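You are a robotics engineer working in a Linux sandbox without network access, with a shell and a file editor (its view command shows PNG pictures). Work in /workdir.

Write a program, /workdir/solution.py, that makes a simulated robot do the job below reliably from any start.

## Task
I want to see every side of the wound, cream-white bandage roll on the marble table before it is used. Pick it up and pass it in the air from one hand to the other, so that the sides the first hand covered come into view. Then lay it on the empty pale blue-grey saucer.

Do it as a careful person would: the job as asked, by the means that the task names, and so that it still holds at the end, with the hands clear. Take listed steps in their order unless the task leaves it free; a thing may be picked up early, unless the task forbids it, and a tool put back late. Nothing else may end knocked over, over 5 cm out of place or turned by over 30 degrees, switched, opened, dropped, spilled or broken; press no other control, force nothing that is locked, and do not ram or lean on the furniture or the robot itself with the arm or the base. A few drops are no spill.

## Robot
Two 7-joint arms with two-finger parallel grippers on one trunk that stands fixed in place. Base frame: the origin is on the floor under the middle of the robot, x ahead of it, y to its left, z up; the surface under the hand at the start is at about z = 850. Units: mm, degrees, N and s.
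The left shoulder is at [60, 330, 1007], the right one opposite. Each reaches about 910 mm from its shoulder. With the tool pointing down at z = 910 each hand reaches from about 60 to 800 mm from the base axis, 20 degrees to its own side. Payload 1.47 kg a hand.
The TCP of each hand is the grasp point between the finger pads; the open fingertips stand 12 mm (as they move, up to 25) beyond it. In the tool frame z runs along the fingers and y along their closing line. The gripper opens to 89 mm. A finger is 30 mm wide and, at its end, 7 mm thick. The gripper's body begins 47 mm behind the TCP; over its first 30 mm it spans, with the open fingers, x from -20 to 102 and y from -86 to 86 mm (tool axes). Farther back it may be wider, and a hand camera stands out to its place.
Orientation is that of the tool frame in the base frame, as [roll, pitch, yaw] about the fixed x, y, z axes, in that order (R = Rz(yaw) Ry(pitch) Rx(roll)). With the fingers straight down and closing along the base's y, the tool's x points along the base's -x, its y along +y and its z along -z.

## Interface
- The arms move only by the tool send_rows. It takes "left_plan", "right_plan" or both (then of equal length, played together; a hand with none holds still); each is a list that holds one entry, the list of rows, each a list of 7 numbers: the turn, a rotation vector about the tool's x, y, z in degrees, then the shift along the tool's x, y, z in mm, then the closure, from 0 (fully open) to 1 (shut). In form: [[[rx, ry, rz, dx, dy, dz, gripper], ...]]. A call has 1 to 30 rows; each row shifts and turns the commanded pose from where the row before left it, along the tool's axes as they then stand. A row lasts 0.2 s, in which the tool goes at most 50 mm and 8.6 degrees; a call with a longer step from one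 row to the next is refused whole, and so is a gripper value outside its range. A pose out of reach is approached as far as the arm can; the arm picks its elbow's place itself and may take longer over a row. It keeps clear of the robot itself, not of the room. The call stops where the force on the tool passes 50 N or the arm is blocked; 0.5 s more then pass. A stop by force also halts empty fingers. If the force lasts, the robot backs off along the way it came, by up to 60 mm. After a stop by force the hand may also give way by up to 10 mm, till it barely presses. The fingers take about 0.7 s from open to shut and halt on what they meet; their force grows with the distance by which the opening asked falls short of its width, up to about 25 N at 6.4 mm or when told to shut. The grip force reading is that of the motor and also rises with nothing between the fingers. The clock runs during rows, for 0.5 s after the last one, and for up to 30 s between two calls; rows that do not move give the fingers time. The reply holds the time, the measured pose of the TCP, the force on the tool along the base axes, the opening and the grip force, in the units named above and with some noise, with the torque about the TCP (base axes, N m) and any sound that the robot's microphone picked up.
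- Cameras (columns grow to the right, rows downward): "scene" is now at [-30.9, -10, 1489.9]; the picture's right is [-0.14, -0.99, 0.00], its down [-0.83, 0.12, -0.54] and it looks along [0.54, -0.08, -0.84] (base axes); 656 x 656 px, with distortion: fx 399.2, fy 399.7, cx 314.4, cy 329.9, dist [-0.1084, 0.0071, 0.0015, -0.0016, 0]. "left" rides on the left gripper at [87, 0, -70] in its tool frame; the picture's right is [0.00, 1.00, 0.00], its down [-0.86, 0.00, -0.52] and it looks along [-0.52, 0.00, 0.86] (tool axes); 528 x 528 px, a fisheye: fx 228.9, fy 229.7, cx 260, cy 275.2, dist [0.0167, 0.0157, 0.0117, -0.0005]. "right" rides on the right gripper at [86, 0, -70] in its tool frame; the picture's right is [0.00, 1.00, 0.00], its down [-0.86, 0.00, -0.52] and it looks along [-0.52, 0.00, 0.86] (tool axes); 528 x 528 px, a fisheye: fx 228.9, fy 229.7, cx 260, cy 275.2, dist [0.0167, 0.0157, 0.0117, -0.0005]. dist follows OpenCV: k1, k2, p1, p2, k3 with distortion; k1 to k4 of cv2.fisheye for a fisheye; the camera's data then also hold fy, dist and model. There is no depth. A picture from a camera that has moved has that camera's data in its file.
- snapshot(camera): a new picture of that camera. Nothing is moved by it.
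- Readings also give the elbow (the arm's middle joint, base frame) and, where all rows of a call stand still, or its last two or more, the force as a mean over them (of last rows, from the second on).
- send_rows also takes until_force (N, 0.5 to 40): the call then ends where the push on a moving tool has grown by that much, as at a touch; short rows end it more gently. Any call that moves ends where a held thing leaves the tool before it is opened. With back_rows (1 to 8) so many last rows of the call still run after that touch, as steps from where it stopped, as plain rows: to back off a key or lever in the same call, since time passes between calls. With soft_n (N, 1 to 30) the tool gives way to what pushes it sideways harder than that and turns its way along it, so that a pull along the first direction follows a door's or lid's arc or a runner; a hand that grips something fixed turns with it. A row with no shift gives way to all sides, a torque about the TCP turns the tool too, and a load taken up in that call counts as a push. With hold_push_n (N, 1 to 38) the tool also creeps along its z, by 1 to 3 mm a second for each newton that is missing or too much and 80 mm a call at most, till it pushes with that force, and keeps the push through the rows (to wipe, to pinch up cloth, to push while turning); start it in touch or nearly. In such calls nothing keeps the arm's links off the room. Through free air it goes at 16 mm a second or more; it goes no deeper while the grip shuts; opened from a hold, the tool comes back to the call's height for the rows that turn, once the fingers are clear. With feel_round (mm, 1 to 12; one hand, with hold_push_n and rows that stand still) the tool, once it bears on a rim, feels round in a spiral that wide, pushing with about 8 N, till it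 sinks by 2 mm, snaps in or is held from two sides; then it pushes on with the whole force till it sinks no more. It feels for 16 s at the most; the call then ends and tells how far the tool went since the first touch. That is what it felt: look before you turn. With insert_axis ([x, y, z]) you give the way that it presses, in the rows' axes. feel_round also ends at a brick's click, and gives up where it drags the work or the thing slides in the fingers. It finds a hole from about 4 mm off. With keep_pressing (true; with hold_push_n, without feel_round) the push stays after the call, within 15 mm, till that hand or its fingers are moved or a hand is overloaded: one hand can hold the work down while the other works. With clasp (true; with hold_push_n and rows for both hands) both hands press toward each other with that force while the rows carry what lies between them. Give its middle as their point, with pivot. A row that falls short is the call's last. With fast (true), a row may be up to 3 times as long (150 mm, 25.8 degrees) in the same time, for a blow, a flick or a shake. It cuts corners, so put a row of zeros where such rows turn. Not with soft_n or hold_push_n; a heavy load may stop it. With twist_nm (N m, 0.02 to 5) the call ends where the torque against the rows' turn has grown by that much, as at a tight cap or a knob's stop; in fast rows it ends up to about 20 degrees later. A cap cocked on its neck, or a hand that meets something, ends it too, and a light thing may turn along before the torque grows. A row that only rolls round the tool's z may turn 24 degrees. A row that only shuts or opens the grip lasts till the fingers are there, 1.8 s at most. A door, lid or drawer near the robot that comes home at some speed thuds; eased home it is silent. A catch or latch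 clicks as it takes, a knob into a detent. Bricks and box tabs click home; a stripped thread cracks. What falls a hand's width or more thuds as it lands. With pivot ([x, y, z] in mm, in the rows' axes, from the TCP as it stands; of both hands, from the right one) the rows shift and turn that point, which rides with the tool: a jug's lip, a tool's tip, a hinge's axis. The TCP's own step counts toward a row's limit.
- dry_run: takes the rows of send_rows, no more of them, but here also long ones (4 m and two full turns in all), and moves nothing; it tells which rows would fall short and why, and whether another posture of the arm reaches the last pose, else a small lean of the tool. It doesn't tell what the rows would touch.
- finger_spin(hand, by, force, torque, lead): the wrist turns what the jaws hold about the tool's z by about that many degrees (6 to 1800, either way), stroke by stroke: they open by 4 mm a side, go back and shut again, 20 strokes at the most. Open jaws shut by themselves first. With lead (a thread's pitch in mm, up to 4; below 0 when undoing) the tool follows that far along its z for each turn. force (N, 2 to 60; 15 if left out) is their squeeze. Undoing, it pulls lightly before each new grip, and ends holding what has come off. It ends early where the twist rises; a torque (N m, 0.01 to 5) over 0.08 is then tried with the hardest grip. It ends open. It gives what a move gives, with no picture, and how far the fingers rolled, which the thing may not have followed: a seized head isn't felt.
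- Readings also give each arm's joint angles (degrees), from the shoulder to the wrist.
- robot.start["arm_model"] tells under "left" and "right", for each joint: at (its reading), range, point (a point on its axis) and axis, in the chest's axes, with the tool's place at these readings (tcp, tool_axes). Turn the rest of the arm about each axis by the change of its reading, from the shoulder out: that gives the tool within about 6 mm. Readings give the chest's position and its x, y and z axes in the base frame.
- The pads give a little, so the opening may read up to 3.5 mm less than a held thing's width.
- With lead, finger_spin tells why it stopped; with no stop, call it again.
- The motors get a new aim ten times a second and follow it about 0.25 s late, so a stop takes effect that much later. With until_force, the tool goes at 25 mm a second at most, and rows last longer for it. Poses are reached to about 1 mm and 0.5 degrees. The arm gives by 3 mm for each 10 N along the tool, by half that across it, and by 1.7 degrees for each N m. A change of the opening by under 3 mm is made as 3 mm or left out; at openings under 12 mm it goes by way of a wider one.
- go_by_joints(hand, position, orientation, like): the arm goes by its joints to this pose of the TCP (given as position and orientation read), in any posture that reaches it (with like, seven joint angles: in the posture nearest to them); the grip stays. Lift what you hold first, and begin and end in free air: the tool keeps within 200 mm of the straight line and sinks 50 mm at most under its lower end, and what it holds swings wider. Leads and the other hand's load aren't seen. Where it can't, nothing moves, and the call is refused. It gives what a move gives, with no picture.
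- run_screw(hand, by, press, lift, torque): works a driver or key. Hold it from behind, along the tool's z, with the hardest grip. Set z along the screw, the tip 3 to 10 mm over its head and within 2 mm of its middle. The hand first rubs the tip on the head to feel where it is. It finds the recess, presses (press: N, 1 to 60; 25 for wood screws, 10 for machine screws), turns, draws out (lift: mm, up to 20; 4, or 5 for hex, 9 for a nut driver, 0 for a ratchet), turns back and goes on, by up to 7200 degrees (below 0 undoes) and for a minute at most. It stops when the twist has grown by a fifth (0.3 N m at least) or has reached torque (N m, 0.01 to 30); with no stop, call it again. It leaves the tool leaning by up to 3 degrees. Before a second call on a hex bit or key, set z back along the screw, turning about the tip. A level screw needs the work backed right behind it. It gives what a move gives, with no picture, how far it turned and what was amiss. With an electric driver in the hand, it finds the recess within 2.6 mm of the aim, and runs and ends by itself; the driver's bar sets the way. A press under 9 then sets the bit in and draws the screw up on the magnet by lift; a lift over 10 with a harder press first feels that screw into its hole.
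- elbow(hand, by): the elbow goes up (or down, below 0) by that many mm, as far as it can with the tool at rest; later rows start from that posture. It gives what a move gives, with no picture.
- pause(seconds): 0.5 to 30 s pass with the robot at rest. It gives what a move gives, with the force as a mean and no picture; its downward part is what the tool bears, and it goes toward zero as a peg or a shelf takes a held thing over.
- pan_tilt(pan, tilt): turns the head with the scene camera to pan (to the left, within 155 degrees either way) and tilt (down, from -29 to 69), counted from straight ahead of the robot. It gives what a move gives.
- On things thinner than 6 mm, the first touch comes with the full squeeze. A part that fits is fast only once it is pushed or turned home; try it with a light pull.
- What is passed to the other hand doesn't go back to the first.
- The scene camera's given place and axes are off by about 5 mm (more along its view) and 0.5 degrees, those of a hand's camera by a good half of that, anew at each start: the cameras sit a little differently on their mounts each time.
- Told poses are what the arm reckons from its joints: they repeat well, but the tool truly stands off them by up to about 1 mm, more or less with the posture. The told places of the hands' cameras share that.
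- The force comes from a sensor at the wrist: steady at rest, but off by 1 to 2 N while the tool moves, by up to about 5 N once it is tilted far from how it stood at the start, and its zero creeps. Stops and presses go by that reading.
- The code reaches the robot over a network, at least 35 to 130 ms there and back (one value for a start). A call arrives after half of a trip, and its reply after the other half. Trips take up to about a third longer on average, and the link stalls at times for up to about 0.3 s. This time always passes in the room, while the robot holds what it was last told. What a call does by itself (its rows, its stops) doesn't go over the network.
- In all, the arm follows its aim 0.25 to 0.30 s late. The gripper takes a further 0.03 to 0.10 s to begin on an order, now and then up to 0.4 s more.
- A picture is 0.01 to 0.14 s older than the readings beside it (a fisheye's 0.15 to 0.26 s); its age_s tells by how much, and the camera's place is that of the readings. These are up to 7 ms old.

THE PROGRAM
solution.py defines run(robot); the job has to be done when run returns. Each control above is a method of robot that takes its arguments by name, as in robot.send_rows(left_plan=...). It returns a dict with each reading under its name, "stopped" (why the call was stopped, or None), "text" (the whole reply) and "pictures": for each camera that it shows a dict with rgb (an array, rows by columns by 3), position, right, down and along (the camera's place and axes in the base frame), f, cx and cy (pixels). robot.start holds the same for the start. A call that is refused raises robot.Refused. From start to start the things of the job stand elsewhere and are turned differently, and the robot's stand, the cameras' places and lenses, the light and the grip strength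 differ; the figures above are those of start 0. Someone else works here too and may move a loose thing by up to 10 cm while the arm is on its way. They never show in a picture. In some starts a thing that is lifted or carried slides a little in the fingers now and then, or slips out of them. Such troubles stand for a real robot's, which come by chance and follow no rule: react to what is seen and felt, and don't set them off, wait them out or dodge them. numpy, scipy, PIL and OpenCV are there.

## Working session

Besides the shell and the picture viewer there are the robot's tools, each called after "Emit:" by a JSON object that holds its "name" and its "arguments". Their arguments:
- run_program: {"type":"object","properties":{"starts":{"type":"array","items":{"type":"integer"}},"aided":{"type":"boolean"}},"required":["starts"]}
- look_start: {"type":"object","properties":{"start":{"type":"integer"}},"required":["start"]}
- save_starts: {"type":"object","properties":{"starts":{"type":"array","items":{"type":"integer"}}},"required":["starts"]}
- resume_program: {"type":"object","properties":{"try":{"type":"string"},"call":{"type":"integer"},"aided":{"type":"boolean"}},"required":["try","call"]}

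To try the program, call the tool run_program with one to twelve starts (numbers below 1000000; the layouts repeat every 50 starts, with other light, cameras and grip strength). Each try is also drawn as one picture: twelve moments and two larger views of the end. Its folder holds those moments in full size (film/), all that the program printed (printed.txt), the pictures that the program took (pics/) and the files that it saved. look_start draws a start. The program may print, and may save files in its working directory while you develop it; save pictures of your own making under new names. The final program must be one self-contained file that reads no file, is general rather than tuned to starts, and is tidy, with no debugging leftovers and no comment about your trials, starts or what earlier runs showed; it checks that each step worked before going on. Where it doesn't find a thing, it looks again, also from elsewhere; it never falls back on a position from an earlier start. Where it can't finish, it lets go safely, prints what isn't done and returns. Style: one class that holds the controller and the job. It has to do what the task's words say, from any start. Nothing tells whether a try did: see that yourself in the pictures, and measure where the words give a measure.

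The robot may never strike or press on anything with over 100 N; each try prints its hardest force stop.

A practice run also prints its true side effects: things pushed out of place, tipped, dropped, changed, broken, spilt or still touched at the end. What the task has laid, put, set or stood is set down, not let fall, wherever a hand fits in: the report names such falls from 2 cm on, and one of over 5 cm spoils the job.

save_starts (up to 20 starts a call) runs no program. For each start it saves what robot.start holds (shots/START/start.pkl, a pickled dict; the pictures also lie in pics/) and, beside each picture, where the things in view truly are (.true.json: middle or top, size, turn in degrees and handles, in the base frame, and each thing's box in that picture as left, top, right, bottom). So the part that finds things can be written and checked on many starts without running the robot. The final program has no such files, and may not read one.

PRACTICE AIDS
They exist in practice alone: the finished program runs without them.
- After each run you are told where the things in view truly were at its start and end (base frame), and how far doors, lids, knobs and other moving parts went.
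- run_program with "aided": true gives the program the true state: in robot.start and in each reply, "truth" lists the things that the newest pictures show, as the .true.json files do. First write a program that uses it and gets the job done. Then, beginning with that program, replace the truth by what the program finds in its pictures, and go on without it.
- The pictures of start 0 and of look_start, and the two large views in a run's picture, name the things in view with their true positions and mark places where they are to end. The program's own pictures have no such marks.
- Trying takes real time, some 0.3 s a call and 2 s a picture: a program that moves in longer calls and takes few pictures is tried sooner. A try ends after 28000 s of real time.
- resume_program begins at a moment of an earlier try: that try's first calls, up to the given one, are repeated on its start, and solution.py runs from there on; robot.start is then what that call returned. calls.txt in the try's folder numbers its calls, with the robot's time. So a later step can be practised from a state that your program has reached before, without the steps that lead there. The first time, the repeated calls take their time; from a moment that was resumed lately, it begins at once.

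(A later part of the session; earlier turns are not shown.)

Emit:
{"name": "run_program", "arguments": {"starts": [5,11,15,17], "aided": true}}

```text
start 5: the program ran to its end; ended at 22 s after 16 calls; force stops 0; side effects: none; picture: runs/003_start5/film.png
truly, at the start (base frame, mm): bandage roll middle [282.0, 270.0, 873.0], turned -71.0 degrees; salad saucer middle [334.0, -64.0, 860.0], turned 7.0 degrees; almond cup middle [530.0, 280.0, 900.0], turned 90.0 degrees; date middle [554.0, 451.0, 863.0], turned -97.0 degrees; date middle [575.0, 410.0, 863.0], turned -43.0 degrees; espresso cup middle [520.0, 190.0, 879.0], turned 90.0 degrees; blue thread reel middle [200.0, 250.0, 870.0], turned 90.0 degrees; zest grater middle [500.0, 600.0, 947.0], turned 90.0 degrees; date middle [594.0, 437.0, 863.0], turned 90.0 degrees; date middle [580.0, 485.0, 863.0], turned 125.0 degrees; date middle [617.0, 396.0, 863.0], turned -166.0 degrees; brass mortar middle [560.0, -10.0, 901.0], turned 90.0 degrees; date dish middle [610.0, 450.0, 858.0], turned 90.0 degrees; date middle [634.0, 428.0, 863.0], turned 162.0 degrees; date middle [621.0, 484.0, 863.0], turned 58.0 degrees; brass pestle middle [487.0, -115.0, 869.0], turned 0.0 degrees
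truly, at the end (base frame, mm): bandage roll middle [282.0, 270.0, 873.0], turned -71.0 degrees; salad saucer middle [334.0, -64.0, 860.0], turned 7.0 degrees; brass pestle middle [487.0, -115.0, 869.0], turned 0.0 degrees; brass mortar middle [560.0, -10.0, 901.0], turned 90.0 degrees; green olive middle [564.0, -241.0, 863.0], turned 144.0 degrees; green olive middle [572.0, -215.0, 863.0], turned 47.0 degrees; walnut middle [541.0, -349.0, 868.0], turned 60.0 degrees; green olive middle [584.0, -264.0, 863.0], turned -164.0 degrees; olive dish middle [590.0, -235.0, 858.0], turned 90.0 degrees; green olive middle [602.0, -244.0, 863.0], turned -56.0 degrees; green olive middle [608.0, -219.0, 863.0], turned 4.0 degrees; espresso cup middle [520.0, 190.0, 879.0], turned 90.0 degrees; walnut middle [572.0, -381.0, 868.0], turned -129.0 degrees; walnut middle [595.0, -349.0, 868.0], turned 165.0 degrees; walnut dish middle [570.0, -380.0, 858.0], turned 90.0 degrees; blue thread reel middle [200.0, 250.0, 870.0], turned 90.0 degrees
.9]
left_force: [0.4, 0.3, -0.1]
left_wrist_torque: [-0.05, 0.06, -0.01]
left_grip_width: 88.7
left_grasp_force: 0.2
le
[]
move left t 11.2 None [329.2, -29.8, 1119.7] [-180.0, 0.0, -89.9] F [0.0, 0.1, -0.1] w 88.7 0.0 q [53.1, -4.7, 0.1, 97.1, 0.0, 87.6, -36.7] el [77.1, 307.0, 1303.0] []
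      {'name': 'bandage roll', 'centre': [282.0, 270.0, 873.0], 'size': [75.0, 46.0, 46.0], 'yaw': -71.0, 'tilt': 0, 'foot_top_z': [850.0, 896.0]}
     err [-0.8  0.2 -0.3] 0.1
move right t 12.2 None [330.2, -330.2, 1120.6] [179.9, -0.3, 90.1] F [0.2, 0.1, 0.1] w 88.7 0.0 q [41.9, -45.1, -24.2, 124.4, -16.8, 97.5, -68.1] el [-54.9, -462.1, 1248.0] []
      {'name': 'bandage roll', 'centre': [282.0, 270.0, 873.0], 'size': [75.0, 46.0, 46.0], 'yaw': -71.0, 'tilt': 0, 'foot_top_z': [850.0, 896.0]}
     err [ 0.2 -0.2  0.6] 0.3
move left t 15.5 None [329.1, -40.6, 1089.6] [0.1, -80.1, 89.6] F [-1.2, 0.9, 1.9] w 88.7 0.1 q [97.4, -40.1, -61.9, 151.7, 107.1, 47.1, -153.8] el [128.1, 492.0, 1247.1] []
      {'name': 'bandage roll', 'centre': [282.0, 270.0, 873.0], 'size': [75.0, 46.0, 46.0], 'yaw': -71.0, 'tilt': 0, 'foot_top_z': [850.0, 896.0]}
     err [-0.9 -0.6 -0.4] 0.3
move right t 16.9 None [329.5, -199.5, 1068.6] [-179.7, 0.4, 89.9] F [-0.1, -0.2, -0.1] w 88.7 0.0 q [47.4, -36.3, -15.2, 131.0, -9.1, 84.9, -54.0] el [-20.0, -437.0, 1273.0] []
      {'name': 'bandage roll', 'centre': [282.0, 270.0, 873.0], 'size': [75.0, 46.0, 46.0], 'yaw': -71.0, 'tilt': 0, 'foot_top_z': [850.0, 896.0]}
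     err [-0.5  0.5 -1.4] 0.5
grip right t 18.1 None [330.1, -200.0, 1069.9] [-179.8, 0.2, 89.9] F [-0.3, 0.2, -0.1] w 88.7 0.0 q [47.4, -36.5, -15.3, 130.9, -9.1, 85.0, -54.1] el [-19.9, -438.1, 1273.0] []
      {'name': 'bandage roll', 'centre': [282.0, 270.0, 873.0], 'size': [75.0, 46.0, 46.0], 'yaw': -71.0, 'tilt': 0, 'foot_top_z': [850.0, 896.0]}
grip right t 20.0 None [330.1, -200.0, 1069.8] [-179.8, 0.2, 89.9] F [-0.2, 0.1, -0.1] w 61.9 0.1 q [47.4, -36.5, -15.3, 130.9, -9.1, 85.0, -54.1] el [-19.9, -438.1, 1273.0] []
      {'name': 'bandage roll', 'centre': [282.0, 270.0, 873.0], 'size': [75.0, 46.0, 46.0], 'yaw': -71.0, 'tilt': 0, 'foot_top_z': [850.0, 896.0]}
grip right t 21.5 None [330.1, -200.0, 1069.8] [-179.8, 0.2, 89.9] F [-0.3, -0.1, -0.1] w 44.1 0.0 q [47.4, -36.5, -15.3, 130.9, -9.1, 85.0, -54.1] el [-19.9, -438.1, 1273.0] []
      {'name': 'bandage roll', 'centre': [282.0, 270.0, 873.0], 'size': [75.0, 46.0, 46.0], 'yaw': -71.0, 'tilt': 0, 'foot_top_z': [850.0, 896.0]}

start 11: the program ran to its end; ended at 9 s after 6 calls; force stops 0; side effects: none; picture: runs/003_start11/film.png
truly, at the start (base frame, mm): bandage roll middle [212.0, 85.0, 873.0], turned -94.0 degrees; salad saucer middle [372.0, -515.0, 860.0], turned -127.0 degrees; water glass middle [600.0, -460.0, 903.0], turned 90.0 degrees; orange half middle [545.0, -575.0, 868.0], turned 84.0 degrees; walnut middle [575.0, -371.0, 868.0], turned -176.0 degrees; walnut middle [541.0, -299.0, 868.0], turned 60.0 degrees; brass pestle middle [487.0, -65.0, 869.0], turned 0.0 degrees; walnut middle [572.0, -331.0, 868.0], turned -129.0 degrees; walnut dish middle [570.0, -330.0, 858.0], turned 90.0 degrees; walnut middle [610.0, -337.0, 868.0], turned -128.0 degrees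; orange half middle [543.0, -659.0, 868.0], turned 85.0 degrees; blue thread reel middle [300.0, 162.0, 870.0], turned 90.0 degrees; walnut middle [595.0, -299.0, 868.0], turned 165.0 degrees; orange half middle [630.0, -574.0, 868.0], turned 88.0 degrees; brass mortar middle [560.0, 40.0, 901.0], turned 90.0 degrees; orange middle [501.0, -750.0, 886.0]
truly, at the end (base frame, mm): bandage roll middle [212.0, 85.0, 873.0], turned -94.0 degrees; salad saucer middle [372.0, -515.0, 860.0], turned -127.0 degrees; blue thread reel middle [300.0, 162.0, 870.0], turned 90.0 degrees; espresso cup middle [520.0, 240.0, 879.0], turned 90.0 degrees; almond cup middle [530.0, 330.0, 900.0], turned 90.0 degrees; walnut middle [541.0, -299.0, 868.0], turned 60.0 degrees; brass pestle middle [487.0, -65.0, 869.0], turned 0.0 degrees; green olive middle [565.0, -191.0, 863.0], turned 144.0 degrees; walnut middle [572.0, -331.0, 868.0], turned -129.0 degrees; walnut dish middle [570.0, -330.0, 858.0], turned 90.0 degrees; green olive middle [585.0, -214.0, 863.0], turned -164.0 degrees; green olive middle [572.0, -164.0, 863.0], turned 47.0 degrees; walnut middle [595.0, -299.0, 868.0], turned 165.0 degrees; walnut middle [575.0, -371.0, 868.0], turned -176.0 degrees; olive dish middle [590.0, -185.0, 858.0], turned 90.0 degrees; green olive middle [602.0, -194.0, 863.0], turned -56.0 degrees
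start left t 0.0 None [316.6, -51.0, 1148.1] [180.0, 0.0, -179.8] F [0.0, 0.0, 0.0] w 89.0 0.1 q [50.0, -1.5, 5.9, 88.8, 0.2, 92.7, -123.9] el [84.9, 291.8, 1301.1] ['scene', 'right', 'left']
      {'name': 'bandage roll', 'centre': [212.0, 85.0, 873.0], 'size': [75.0, 46.0, 46.0], 'yaw': -94.0, 'tilt': 0, 'foot_top_z': [850.0, 896.0]}
start right t 0.0 None [401.8, -460.4, 1114.4] [-179.9, 0.0, -179.9] F [0.0, 0.0, 0.0] w 89.0 0.2 q [-74.9, -29.8, 39.1, 112.9, 18.3, 91.0, 140.6] el [62.8, -214.7, 1282.1] ['scene', 'right', 'left']
      {'name': 'bandage roll', 'centre': [212.0, 85.0, 873.0], 'size': [75.0, 46.0, 46.0], 'yaw': -94.0, 'tilt': 0, 'foot_top_z': [850.0, 896.0]}
joints right t 4.7 None [330.4, -259.9, 1119.7] [179.9, -0.1, 90.0] F [0.0, -0.2, 0.1] w 89.0 0.0 q [45.1, -40.4, -18.7, 124.0, -12.0, 94.6, -60.3] el [-34.9, -448.8, 1262.0] []
      {'name': 'bandage roll', 'centre': [212.0, 85.0, 873.0], 'size': [75.0, 46.0, 46.0], 'yaw': -94.0, 'tilt': 0, 'foot_top_z': [850.0, 896.0]}
t: 4.7
left_position: [316.6, -51.0, 1148.2]
left_orientation: [180.0, 0.0, -179.8]
left_force: [-0.1, -0.2, 0.0]
left_wrist_torque: [0.03, -0.02, 0.0]
left_grip_width: 89.0
left_grasp_force: 0.1
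left
joints left t 7.0 None [330.0, 259.9, 1119.9] [-180.0, -0.2, -90.1] F [0.2, -0.1, -0.2] w 89.0 0.1 q [45.5, -40.5, -19.0, 123.9, -12.0, 94.8, -60.3] el [-34.9, 451.0, 1261.9] []
      {'name': 'bandage roll', 'centre': [212.0, 85.0, 873.0], 'size': [75.0, 46.0, 46.0], 'yaw': -94.0, 'tilt': 0, 'foot_top_z': [850.0, 896.0]}
t: 7.0
left_position: [330.0, 259.9, 1119.9]
left_orientation: [-180.0, -0.2, -90.1]
left_force: [0.2, -0.1, -0.2]
left_wrist_torque: [0.02, 0.02, 0.0]
left_grip_width: 89.0
left_grasp_force: 0.1
left
[]

start 15: the program ran to its end; ended at 9 s after 6 calls; force stops 0; side effects: none; picture: runs/003_start15/film.png
truly, at the start (base frame, mm): bandage roll middle [246.0, 283.0, 873.0], turned -154.0 degrees; salad saucer middle [257.0, 48.0, 860.0], turned 49.0 degrees; brass pestle middle [487.0, -15.0, 869.0], turned 0.0 degrees; brass mortar middle [560.0, 90.0, 901.0], turned 90.0 degrees; blue thread reel middle [361.0, 350.0, 870.0], turned 90.0 degrees; zest grater middle [500.0, 700.0, 947.0], turned 90.0 degrees; almond cup middle [530.0, 380.0, 900.0], turned 90.0 degrees; date middle [554.0, 551.0, 863.0], turned -97.0 degrees; date middle [575.0, 510.0, 863.0], turned -43.0 degrees; espresso cup middle [520.0, 290.0, 879.0], turned 90.0 degrees; date middle [580.0, 585.0, 863.0], turned 125.0 degrees; date middle [594.0, 537.0, 863.0], turned 90.0 degrees; green olive middle [572.0, -115.0, 863.0], turned 47.0 degrees; date dish middle [610.0, 550.0, 858.0], turned 90.0 degrees; date middle [617.0, 496.0, 863.0], turned -166.0 degrees; green olive middle [564.0, -141.0, 863.0], turned 144.0 degrees
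truly, at the end (base frame, mm): bandage roll middle [246.0, 283.0, 873.0], turned -154.0 degrees; salad saucer middle [257.0, 48.0, 860.0], turned 49.0 degrees; blue thread reel middle [361.0, 350.0, 870.0], turned 90.0 degrees; espresso cup middle [520.0, 290.0, 879.0], turned 90.0 degrees; almond cup middle [530.0, 380.0, 900.0], turned 90.0 degrees; walnut middle [541.0, -249.0, 868.0], turned 60.0 degrees; walnut middle [572.0, -281.0, 868.0], turned -129.0 degrees; walnut middle [575.0, -321.0, 868.0], turned -176.0 degrees; walnut dish middle [570.0, -280.0, 858.0], turned 90.0 degrees; brass mortar middle [560.0, 90.0, 901.0], turned 90.0 degrees; walnut middle [595.0, -249.0, 868.0], turned 165.0 degrees; green olive middle [564.0, -141.0, 863.0], turned 144.0 degrees; green olive middle [584.0, -164.0, 863.0], turned -164.0 degrees; brass pestle middle [487.0, -15.0, 869.0], turned 0.0 degrees; walnut middle [610.0, -287.0, 868.0], turned -128.0 degrees; green olive middle [572.0, -115.0, 863.0], turned 47.0 degrees
truly, parts that move: olive pitter plunger slides from 0 (shut) to 44 (open) mm: -0 at the start, -0 to -0 on the way, -0 at the end
start left t 0.0 None [359.3, 519.3, 1086.3] [-179.9, -0.1, -179.9] F [0.0, 0.0, 0.0] w 88.9 0.0 q [-48.7, -24.6, 12.8, 120.5, 5.3, 83.7, 142.4] el [18.8, 266.0, 1294.9] ['scene', 'right', 'left']
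      {'name': 'bandage roll', 'centre': [246.0, 283.0, 873.0], 'size': [75.0, 46.0, 46.0], 'yaw': -154.0, 'tilt': 0, 'foot_top_z': [850.0, 896.0]}
start right t 0.0 None [386.7, 66.6, 1077.2] [180.0, 0.0, 179.9] F [0.0, 0.0, 0.0] w 88.9 0.1 q [45.1, 7.1, 5.9, 90.4, -0.8, 82.6, -128.8] el [118.1, -264.1, 1290.9] ['scene', 'right', 'left']
      {'name': 'bandage roll', 'centre': [246.0, 283.0, 873.0], 'size': [75.0, 46.0, 46.0], 'yaw': -154.0, 'tilt': 0, 'foot_top_z': [850.0, 896.0]}
joints left t 4.8 None [329.8, 260.3, 1119.4] [-179.7, 0.0, -90.2] F [0.3, 0.2, 0.1] w 88.9 0.0 q [44.9, -40.6, -18.5, 124.2, -12.1, 94.5, -60.5] el [-35.8, 449.9, 1261.9] []
      {'name': 'bandage roll', 'centre': [246.0, 283.0, 873.0], 'size': [75.0, 46.0, 46.0], 'yaw': -154.0, 'tilt': 0, 'foot_top_z': [850.0, 896.0]}
t: 4.8
left_position: [329.8, 260.3, 1119.4]
left_orientation: [-179.7, 0.0, -90.2]
left_force: [0.3, 0.2, 0.1]
left_wrist_torque: [-0.02, 0.05, 0.0]
left_grip_width: 88.9
left_grasp_force: 0.0
left_j
joints right t 7.0 None [330.0, -260.8, 1119.5] [-180.0, -0.2, 90.0] F [-0.3, -0.1, -0.1] w 88.9 0.1 q [45.1, -40.5, -18.9, 124.0, -12.0, 94.7, -60.4] el [-35.0, -449.9, 1262.1] []
      {'name': 'bandage roll', 'centre': [246.0, 283.0, 873.0], 'size': [75.0, 46.0, 46.0], 'yaw': -154.0, 'tilt': 0, 'foot_top_z': [850.0, 896.0]}
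t: 7.0
left_position: [329.8, 260.2, 1119.5]
left_orientation: [-179.7, -0.1, -90.1]
left_force: [0.5, 0.1, -0.2]
left_wrist_torque: [-0.01, 0.07, 0.0]
left_grip_width: 88.9
left_grasp_force: 0.0
left
[]

start 17: the program ran to its end; ended at 21 s after 16 calls; force stops 0; side effects: none; picture: runs/003_start17/film.png
truly, at the start (base frame, mm): bandage roll middle [369.0, -162.0, 873.0], turned 33.0 degrees; salad saucer middle [338.0, -356.0, 860.0], turned 32.0 degrees; brass pestle middle [487.0, -65.0, 869.0], turned 0.0 degrees; brass mortar middle [560.0, 40.0, 901.0], turned 90.0 degrees; blue thread reel middle [300.0, 147.0, 870.0], turned 90.0 degrees; orange half middle [545.0, -575.0, 868.0], turned 84.0 degrees; water glass middle [600.0, -460.0, 903.0], turned 90.0 degrees; walnut middle [541.0, -299.0, 868.0], turned 60.0 degrees; walnut middle [575.0, -371.0, 868.0], turned -176.0 degrees; walnut middle [572.0, -331.0, 868.0], turned -129.0 degrees; walnut dish middle [570.0, -330.0, 858.0], turned 90.0 degrees; green olive middle [572.0, -164.0, 863.0], turned 47.0 degrees; green olive middle [565.0, -191.0, 863.0], turned 144.0 degrees; orange half middle [543.0, -659.0, 868.0], turned 85.0 degrees; walnut middle [610.0, -337.0, 868.0], turned -128.0 degrees; green olive middle [608.0, -168.0, 863.0], turned 4.0 degrees
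truly, at the end (base frame, mm): bandage roll middle [369.0, -162.0, 873.0], turned 33.0 degrees; salad saucer middle [338.0, -356.0, 860.0], turned 32.0 degrees; brass pestle middle [487.0, -65.0, 869.0], turned 0.0 degrees; blue thread reel middle [300.0, 147.0, 870.0], turned 90.0 degrees; walnut middle [541.0, -299.0, 868.0], turned 60.0 degrees; green olive middle [565.0, -191.0, 863.0], turned 144.0 degrees; brass mortar middle [560.0, 40.0, 901.0], turned 90.0 degrees; green olive middle [572.0, -164.0, 863.0], turned 47.0 degrees; green olive middle [585.0, -214.0, 863.0], turned -164.0 degrees; olive dish middle [590.0, -185.0, 858.0], turned 90.0 degrees; walnut middle [572.0, -331.0, 868.0], turned -129.0 degrees; green olive middle [602.0, -194.0, 863.0], turned -56.0 degrees; walnut dish middle [570.0, -330.0, 858.0], turned 90.0 degrees; green olive middle [608.0, -168.0, 863.0], turned 4.0 degrees; walnut middle [595.0, -299.0, 868.0], turned 165.0 degrees; walnut middle [575.0, -371.0, 868.0], turned -176.0 degrees
]
left_force: [0.0, 0.0, -0.1]
left_wrist_torque: [0.0, 0.01, 0.01]
left_grip_width: 88.8
left_grasp_force: 0.1
left_j
[]
move left t 11.1 None [330.4, -29.6, 1119.7] [179.9, 0.1, -89.8] F [-0.1, -0.1, -0.2] w 88.8 0.0 q [53.5, -4.5, -0.4, 96.9, 0.0, 87.8, -36.7] el [78.0, 307.0, 1303.0] []
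      {'name': 'bandage roll', 'centre': [369.0, -162.0, 873.0], 'size': [75.0, 46.0, 46.0], 'yaw': 33.0, 'tilt': 0, 'foot_top_z': [850.0, 896.0]}
     err [ 0.4  0.4 -0.3] 0.2
move right t 12.2 None [330.6, -330.3, 1119.7] [-179.7, -0.2, 90.0] F [-0.2, 0.0, -0.1] w 88.8 0.0 q [42.0, -44.7, -24.4, 124.2, -16.8, 97.6, -68.1] el [-53.0, -461.2, 1249.0] []
      {'name': 'bandage roll', 'centre': [369.0, -162.0, 873.0], 'size': [75.0, 46.0, 46.0], 'yaw': 33.0, 'tilt': 0, 'foot_top_z': [850.0, 896.0]}
     err [ 0.6 -0.3 -0.3] 0.4
move left t 15.4 None [330.8, -40.3, 1090.2] [0.0, -79.9, 89.8] F [-0.3, 0.8, -0.4] w 88.8 0.0 q [97.3, -39.6, -62.0, 151.6, 107.3, 47.7, -153.8] el [127.1, 491.0, 1248.1] []
      {'name': 'bandage roll', 'centre': [369.0, -162.0, 873.0], 'size': [75.0, 46.0, 46.0], 'yaw': 33.0, 'tilt': 0, 'foot_top_z': [850.0, 896.0]}
     err [ 0.8 -0.3  0.2] 0.2
move right t 16.8 None [329.2, -200.0, 1069.4] [-179.8, 0.2, 90.1] F [0.3, -0.1, -0.5] w 88.8 0.0 q [47.5, -36.6, -15.3, 131.1, -9.1, 84.9, -54.1] el [-19.9, -438.2, 1271.9] []
      {'name': 'bandage roll', 'centre': [369.0, -162.0, 873.0], 'size': [75.0, 46.0, 46.0], 'yaw': 33.0, 'tilt': 0, 'foot_top_z': [850.0, 896.0]}
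     err [-0.8  0.  -0.6] 0.3
grip right t 18.0 None [329.2, -200.2, 1069.5] [-179.9, 0.1, 90.2] F [0.0, 0.1, 0.0] w 88.8 0.1 q [47.5, -36.8, -15.3, 131.2, -9.1, 84.8, -54.2] el [-21.0, -438.9, 1272.3] []
      {'name': 'bandage roll', 'centre': [369.0, -162.0, 873.0], 'size': [75.0, 46.0, 46.0], 'yaw': 33.0, 'tilt': 0, 'foot_top_z': [850.0, 896.0]}
grip right t 19.8 None [329.2, -200.2, 1069.5] [-179.9, 0.1, 90.2] F [0.2, 0.0, -0.1] w 62.2 0.1 q [47.5, -36.8, -15.3, 131.2, -9.1, 84.8, -54.2] el [-21.0, -438.9, 1272.3] []
      {'name': 'bandage roll', 'centre': [369.0, -162.0, 873.0], 'size': [75.0, 46.0, 46.0], 'yaw': 33.0, 'tilt': 0, 'foot_top_z': [850.0, 896.0]}
grip right t 21.3 None [329.2, -200.2, 1069.5] [-179.9, 0.1, 90.2] F [0.1, -0.1, -0.1] w 44.8 0.2 q [47.5, -36.8, -15.3, 131.2, -9.1, 84.8, -54.2] el [-21.0, -438.9, 1272.3] []
      {'name': 'bandage roll', 'centre': [369.0, -162.0, 873.0], 'size': [75.0, 46.0, 46.0], 'yaw': 33.0, 'tilt': 0, 'foot_top_z': [850.0, 896.0]}
```

```bash
cd /workdir; ls runs/003_start17/pics; cat > dev/cam.py <<'E'
import numpy as np, cv2, json
from PIL import Image
def load(path):
    d=json.load(open(path+'.json'))
    d={k:(np.array(v) if isinstance(v,list) else v) for k,v in d.items()}
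    d['rgb']=np.array(Image.open(path+'.png').convert('RGB')); return d
def project(v,P):
    q=(np.asarray(P,float)-v['position'])@np.array([v['right'],v['down'],v['along']]).T
    x,y,z=q[...,0],q[...,1],q[...,2]; k=v['dist']
    if v['model']=='fisheye':
        r=np.hypot(x,y)+1e-9; t=np.arctan2(r,z); t2=t*t
        s=t*(1+t2*(k[0]+t2*(k[1]+t2*(k[2]+t2*k[3]))))/r
        a,b=x*s,y*s
    else:
        x,y=x/z,y/z; r2=x*x+y*y; s=1+r2*(k[0]+r2*(k[1]+r2*k[4]))
        a=x*s+2*k[2]*x*y+k[3]*(r2+2*x*x); b=y*s+k[2]*(r2+2*y*y)+2*k[3]*x*y
    return np.stack([v['f']*a+v['cx'],v['fy']*b+v['cy']],-1)
E
python3 - <<'E'
import sys; sys.path.insert(0,'dev')
from cam import *
import glob
out=[]
for f in sorted(glob.glob('runs/003_start17/pics/*_left.png'))[-3:]:
    v=load(f[:-4])
    X,Z=np.meshgrid(np.arange(-110,110,.5),np.arange(150,-40,-.5))
    uv=project(v,np.stack([X+329.2,X*0-200.2,Z+1069.5],-1)).astype(np.float32)
    im=cv2.remap(v['rgb'],uv[...,0],uv[...,1],cv2.INTER_CUBIC)
    im=(255*(im/255.)**0.6).astype(np.uint8)
    for x in range(-100,101,20):
        for z in range(-20,141,20): cv2.circle(im,(int((x+110)*2),int((150-z)*2)),2 if z and x else 3,(255,0,0) if z and x else (0,255,0),-1)
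    out.append(im)
Image.fromarray(np.hstack(out)).save('dev/a.png')
E
```

```text
000_left.json
000_left.png
000_right.json
000_right.png
000_scene.json
000_scene.png
005_scene.json
005_scene.png
006_left.json
006_left.png
007_right.json
007_right.png
014_left.json
014_left.png
016_left.json
016_left.png
019_left.json
019_left.png
```

View /workdir/dev/a.png

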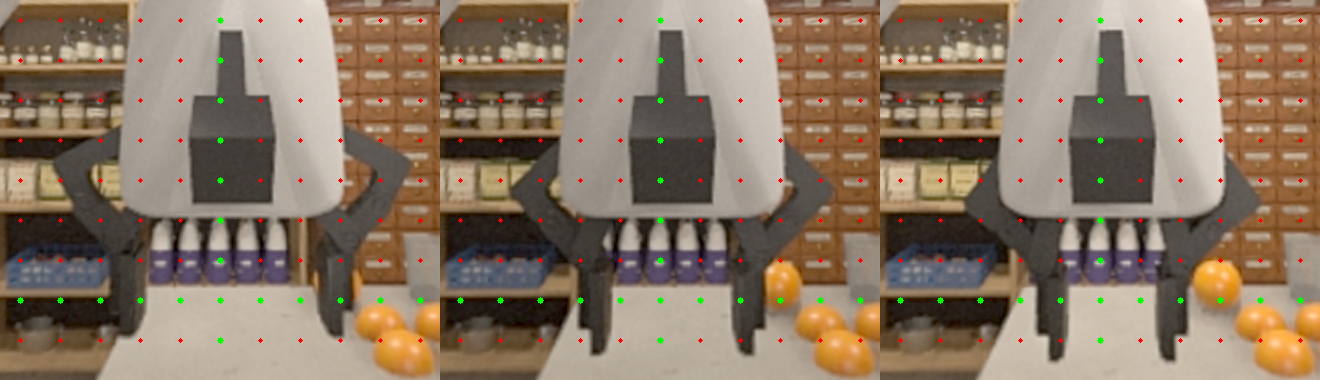

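```bash
cd /workdir; cat > dev/clear.py <<'E'
import numpy as np, json
def hand_pts(w):
    tip=np.interp(w,[45,62,75,89],[23,20,17,12]); P=[]
    for sy in(-1,1):
        for x in(-15,0,15):
            for dz,y in((0,7),(8,13),(20,13),(38,14),(50,22),(65,32),(82,44)): P.append([x,sy*(w/2+y),tip-dz])
    for x in(70,102):
        for y in(-16,16): P.append([x,y,-52])
    return np.array(P)
for s in range(20):
    th={}
    for c in ['scene','left','right']:
        for t in json.load(open(f'shots/{s}/pics/000_{c}.true.json'))['things']: th.setdefault(t['name'],t)
    r=th['bandage roll']; c=np.array(r['centre']); m=np.array(th['brass mortar']['centre'])
    obs=[('mortar',m[:2],56,952),('esp',m[:2]+[-40,200],33,908),('handle',m[:2]+[-40,240],12,900),('alm',m[:2]+[-30,290],39,950)]
    obs+=[('pestle',m[:2]+[-73,-105+k],19,890) for k in range(-80,81,10)]
    obs+=[('saucer',np.array(th['salad saucer']['centre'][:2]),62,870)]
    if 'blue thread reel' in th: obs.append(('reel',np.array(th['blue thread reel']['centre'][:2]),15,890))
    out=[]
    for kind,w,up,off in(('ends',89,3,90),('side',66,8,0)):
        for flip in(0,180):
            a=np.radians(r['yaw']+off+flip); x=np.array([np.cos(a),np.sin(a),0]); z=np.array([0,0,-1]); y=np.cross(z,x)
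            P=c+[0,0,up]+hand_pts(w)@np.array([x,y,z])
            best=min((np.hypot(np.maximum(np.linalg.norm(P[:,:2]-o,axis=1)-rad,-99).clip(0),(P[:,2]-top).clip(0)).min(),n) for n,o,rad,top in obs)
            out.append(f'{kind} cam{(np.degrees(a)+180)%360-180:5.0f}: {best[0]:4.0f} {best[1]:7s}')
    print(f'{s:2d}',' | '.join(out))
E
python3 dev/clear.py
```

```text
 0 ends cam  114:   73 esp     | ends cam  -66:   71 pestle  | side cam   24:   55 esp     | side cam -156:   98 pestle 
 1 ends cam  -17:   25 reel    | ends cam  163:   25 reel    | side cam -107:   16 reel    | side cam   73:   16 reel   
 2 ends cam  174:   38 reel    | ends cam   -6:   57 reel    | side cam   84:   18 reel    | side cam  -96:   18 reel   
 3 ends cam  141:   66 saucer  | ends cam  -39:   66 saucer  | side cam   51:   72 saucer  | side cam -129:   72 saucer 
 4 ends cam  148:   21 alm     | ends cam  -32:   20 esp     | side cam   58:   13 alm     | side cam -122:   22 esp    
 5 ends cam   19:   67 reel    | ends cam -161:   38 reel    | side cam  -71:   24 reel    | side cam  109:   24 reel   
 6 ends cam  117:   38 reel    | ends cam  -63:   62 esp     | side cam   27:   32 reel    | side cam -153:   32 reel   
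 7 ends cam   82:    4 mortar  | ends cam  -98:    4 mortar  | side cam   -8:    0 mortar  | side cam  172:   46 pestle 
 8 ends cam -157:   73 pestle  | ends cam   23:   46 mortar  | side cam  113:   60 pestle  | side cam  -67:   60 pestle 
 9 ends cam   22:   88 saucer  | ends cam -158:   88 saucer  | side cam  -68:   79 saucer  | side cam  112:  123 saucer 
10 ends cam   23:   26 reel    | ends cam -157:   26 reel    | side cam  -67:   73 reel    | side cam  113:   43 reel   
11 ends cam   -4:   57 reel    | ends cam  176:   57 reel    | side cam  -94:   62 reel    | side cam   86:   62 reel   
12 ends cam  133:  129 saucer  | ends cam  -47:   89 saucer  | side cam   43:  114 saucer  | side cam -137:  114 saucer 
13 ends cam  176:   44 alm     | ends cam   -4:   20 esp     | side cam   86:    5 esp     | side cam  -94:    5 esp    
14 ends cam -135:  161 pestle  | ends cam   45:  121 esp     | side cam  135:  144 esp     | side cam  -45:  144 esp    
15 ends cam  -64:   57 reel    | ends cam  116:   57 reel    | side cam -154:  107 reel    | side cam   26:   46 reel   
16 ends cam  -11:  176 pestle  | ends cam  169:  209 reel    | side cam -101:  204 pestle  | side cam   79:  192 reel   
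17 ends cam  123:   43 pestle  | ends cam  -57:   43 pestle  | side cam   33:   43 pestle  | side cam -147:   74 pestle 
18 ends cam  119:  118 saucer  | ends cam  -61:   63 saucer  | side cam   29:   81 saucer  | side cam -151:   81 saucer 
19 ends cam -164:   88 esp     | ends cam   16:   20 esp     | side cam  106:   38 esp     | side cam  -74:   38 esp    
```

```bash
cd /workdir; cat > dev/collect.py <<'E'
import numpy as np, pickle
from scipy.spatial.transform import Rotation as Rot
SIDE={'left':1.0,'right':-1.0}; OTHER={'left':'right','right':'left'}
DOWN=np.array([0,0,-1.0])
def turn(v): return Rot.from_rotvec(v,degrees=True).as_matrix()
def upright(yaw):
    a=np.radians(yaw); x=np.array([np.cos(a),np.sin(a),0]); return np.c_[x,np.cross(DOWN,x),DOWN]
def split(R):
    ax=np.cross(DOWN,R[:,2]); n=np.linalg.norm(ax)
    sw=ax/max(n,1e-9)*np.degrees(np.arctan2(n,-R[2,2]))
    x=turn(-sw)@R[:,0]; return np.degrees(np.arctan2(x[1],x[0])),sw
class Job:
    def __init__(s,robot):
        s.robot=robot; s.state=dict(robot.start); s.closure={'left':0.,'right':0.}; s.data=[]; s.T={}; s.log=open('log.txt','w'); s.take(robot.start)
        s.rng=np.random.default_rng(int(robot.start['pictures']['scene']['rgb'].sum()))
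    def take(s,r):
        s.state.update(r)
        for t in r.get('truth',[]): s.T[t['name']]=t
        return r
    def pose(s,h): return np.array(s.state[h+'_position']),Rot.from_euler('xyz',s.state[h+'_orientation'],degrees=True).as_matrix()
    def winding(s,h,p,yaw):
        sd=SIDE[h]; f=np.degrees(np.arctan2(400-sd*p[1],-p[0]))%360
        return f,(sd*yaw-f)%360
    def move(s,h,p,R,step=45,**kw):
        p0,R0=s.pose(h); p=np.array(p,float)
        y0,s0=split(R0); y1,s1=split(R)
        f0,u0=s.winding(h,p0,y0); f1,u1=s.winding(h,p,y1)
        u0+=360*round((180+s.state[h+'_joint angles'][6]-u0)/360)
        y0,y1=SIDE[h]*(f0+u0),SIDE[h]*(f1+u1)
        n=int(np.ceil(max(np.linalg.norm(p-p0)/step,(abs(y1-y0)+np.linalg.norm(s1-s0))/8,1)))
        rows=[];pa,Ra=p0,R0
        for k in np.arange(1,n+1)/n:
            pb=p0+k*(p-p0); Rb=turn(s0+k*(s1-s0))@upright(y0+k*(y1-y0))
            rows.append([*Rot.from_matrix(Ra.T@Rb).as_rotvec(degrees=True).tolist(),*(Ra.T@(pb-pa)).tolist(),s.closure[h]]); pa,Ra=pb,Rb
        for i in range(0,n,30):
            r=s.take(s.robot.send_rows(**{h+'_plan':[rows[i:i+30]]},**kw))
            if r['stopped']: break
        p1,R1=s.pose(h); s.note('move',h,np.round(p1-p,1),round(np.degrees(Rot.from_matrix(R1.T@R).magnitude()),1),r['stopped'])
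        if np.linalg.norm(p1-p)>4 and not kw: print('short',h,p.round(),p1,r['stopped'])
        return r
    def note(s,tag,h,*a):
        p,R=s.pose(h); t=s.T['bandage roll']
        print(s.state['t'],tag,h,p,*a,'F',s.state[h+'_force'],'w',s.state[h+'_grip_width'],s.state[h+'_grasp_force'],'q',s.state[h+'_joint angles'],'roll',t['centre'],t.get('yaw'),t.get('tilt'),'in hand',np.round(R.T@(np.array(t['centre'])-p),1),'saucer',s.T.get('salad saucer',{}).get('centre'),file=s.log,flush=True)
    def grip(s,h,w,**kw):
        s.closure[h]=float(np.clip(1-w/88.7,0,1))
        r=s.take(s.robot.send_rows(**{h+'_plan':[[[0,0,0,0,0,0,s.closure[h]]]*2]},**kw)); s.note('grip',h,r['stopped'])
    def look(s,c,tag,**kw):
        r=s.take(s.robot.snapshot(camera=c))
        v=dict(r['pictures'][c]); v.update(tag=tag,cam=c,truth={t['name']:t for t in r['truth']},known=dict(s.T),**kw)
        if c!='scene': v.update(pose=s.pose(c),width=s.state[c+'_grip_width'])
        s.data.append(v)
    def roll(s):
        t=s.T['bandage roll']; return np.array(t['centre']),t['yaw']
    def meet(s,h,kind,lean=20):
        sd=SIDE[h]; return turn([-sd*(90-lean),0,0])@upright(-90*sd if kind=='ends' else 0)
    def run(s):
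        rng=s.rng
        for h in sorted(SIDE,key=lambda h:-SIDE[h]*s.pose(h)[0][1]):
            sd=SIDE[h]
            s.take(s.robot.go_by_joints(hand=h,position=[330,260*sd,1120],orientation=Rot.from_matrix(upright(-90*sd)).as_euler('xyz',degrees=True).tolist(),like=[45,-40,-19,124,-12,95,-60]))
        s.take(s.robot.pan_tilt(pan=0,tilt=60))
        for c in('scene','left','right'): s.look(c,'home')
        g,r='left','right'
        c,yaw=s.roll()
        kind='ends' if rng.random()<.55 else 'side'
        if abs(c[0]-417)+abs(c[1]-85)<3: kind='side'
        elif c[0]>405: kind='ends'
        other='side' if kind=='ends' else 'ends'
        if c[1]<100: s.move(r,[330,c[1]-360,1120],upright(90))
        s.move(g,c+[0,0,150],upright(-90)); s.look(g,'above')
        c,yaw=s.roll()
        y=min([yaw+(90 if kind=='ends' else 0)+k for k in(0,180)],key=lambda y:abs(s.winding(g,c,y)[1]-110))
        R=upright(y)
        if kind=='side': s.grip(g,66)
        s.move(g,c+[0,0,130],R); s.move(g,c+[0,0,70],R); s.look(g,'pre')
        c2,yaw2=s.roll()
        if np.linalg.norm(c2-c)>3:
            print('moved late',c,c2); c,yaw=c2,yaw2
            R=upright(min([yaw+(90 if kind=='ends' else 0)+k for k in(0,180)],key=lambda y:abs(s.winding(g,c,y)[1]-110)))
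            s.move(g,c+[0,0,70],R); s.look(g,'pre')
        pitch=0 if kind=='ends' else rng.uniform(-12,12)
        R=R@turn([0,pitch,0])
        s.move(g,c+[0,0,(3 if kind=='ends' else 9)+rng.uniform(0,5)]+R[:,0]*rng.uniform(-6,6),R,until_force=6)
        s.grip(g,0); s.look(g,'gripped',kind=kind,pitch=pitch)
        s.move(g,np.r_[c[:2],1000],R)
        H=np.array([330,0,1030.])
        Rg=s.meet(g,kind); Rr=s.meet(r,other)
        s.move(g,H,Rg)
        s.look(g,'meet',kind=kind,pitch=pitch)
        if s.state[g+'_grip_width']<30: print('lost by giver'); return s.lost()
        c,_=s.roll()
        Rr=Rg@turn([0,-pitch,0])@Rg.T@Rr
        s.move(r,c-Rr[:,2]*170,Rr)
        s.move(r,c-Rr[:,2]*75,Rr); s.look(r,'facing',kind=other); s.look(g,'meet2',kind=kind,pitch=pitch)
        c,_=s.roll()
        s.move(r,c-Rr[:,2]*((3 if other=='ends' else 8)+rng.uniform(-2,4))+Rr[:,0]*rng.uniform(-4,4),Rr,until_force=6)
        s.grip(r,0,soft_n=3); s.note('',g)
        s.grip(g,89); s.note('',r)
        s.move(g,H-Rg[:,2]*170,Rg)
        s.look(r,'received',kind=other,pitch=0)
        p,R=s.pose(r)
        s.move(r,p,R@turn([0,0,30*SIDE[g]]) if 0 else turn([70,0,0])@upright(-30 if other=='side' else 60)); s.look('scene','show')
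        s.move(r,p,turn([70,0,0])@upright(80 if other=='side' else 130)); s.look('scene','show')
        sa=np.array(s.T['salad saucer']['centre'])
        s.move(g,[330,max(260,sa[1]+360),1120],upright(-90))
        R=upright(90)
        s.move(r,np.r_[sa[:2],1020],R); s.look(r,'over',kind=other,pitch=0)
        if s.state[r+'_grip_width']<30: print('lost by receiver'); return s.lost()
        sa=np.array(s.T['salad saucer']['centre'])
        s.move(r,np.r_[sa[:2],940],R); s.look(r,'low',kind=other,pitch=0)
        sa=np.array(s.T['salad saucer']['centre']); off=s.pose(r)[0]-s.roll()[0]
        s.move(r,np.r_[sa[:2],900]+off,R)
        s.move(r,np.r_[sa[:2],874]+off,R,step=2.5,until_force=2.5)
        s.grip(r,89 if other=='ends' else 62)
        s.move(r,np.r_[sa[:2],1000],R); s.look(r,'laid')
        s.move(r,[330,-260,1120],R); s.look('scene','end')
        print(kind,'end',s.T['bandage roll']['centre'],s.T['salad saucer']['centre'])
    def lost(s):
        for h in SIDE:
            s.grip(h,89); s.move(h,[330,260*SIDE[h],1120],upright(-90*SIDE[h]))
        for c in('scene','left','right'): s.look(c,'home')
def run(robot):
    j=Job(robot)
    try: j.run()
    finally: pickle.dump(j.data,open('data.pkl','wb'))
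E
cp dev/collect.py solution.py
```

```text
(no output)
```

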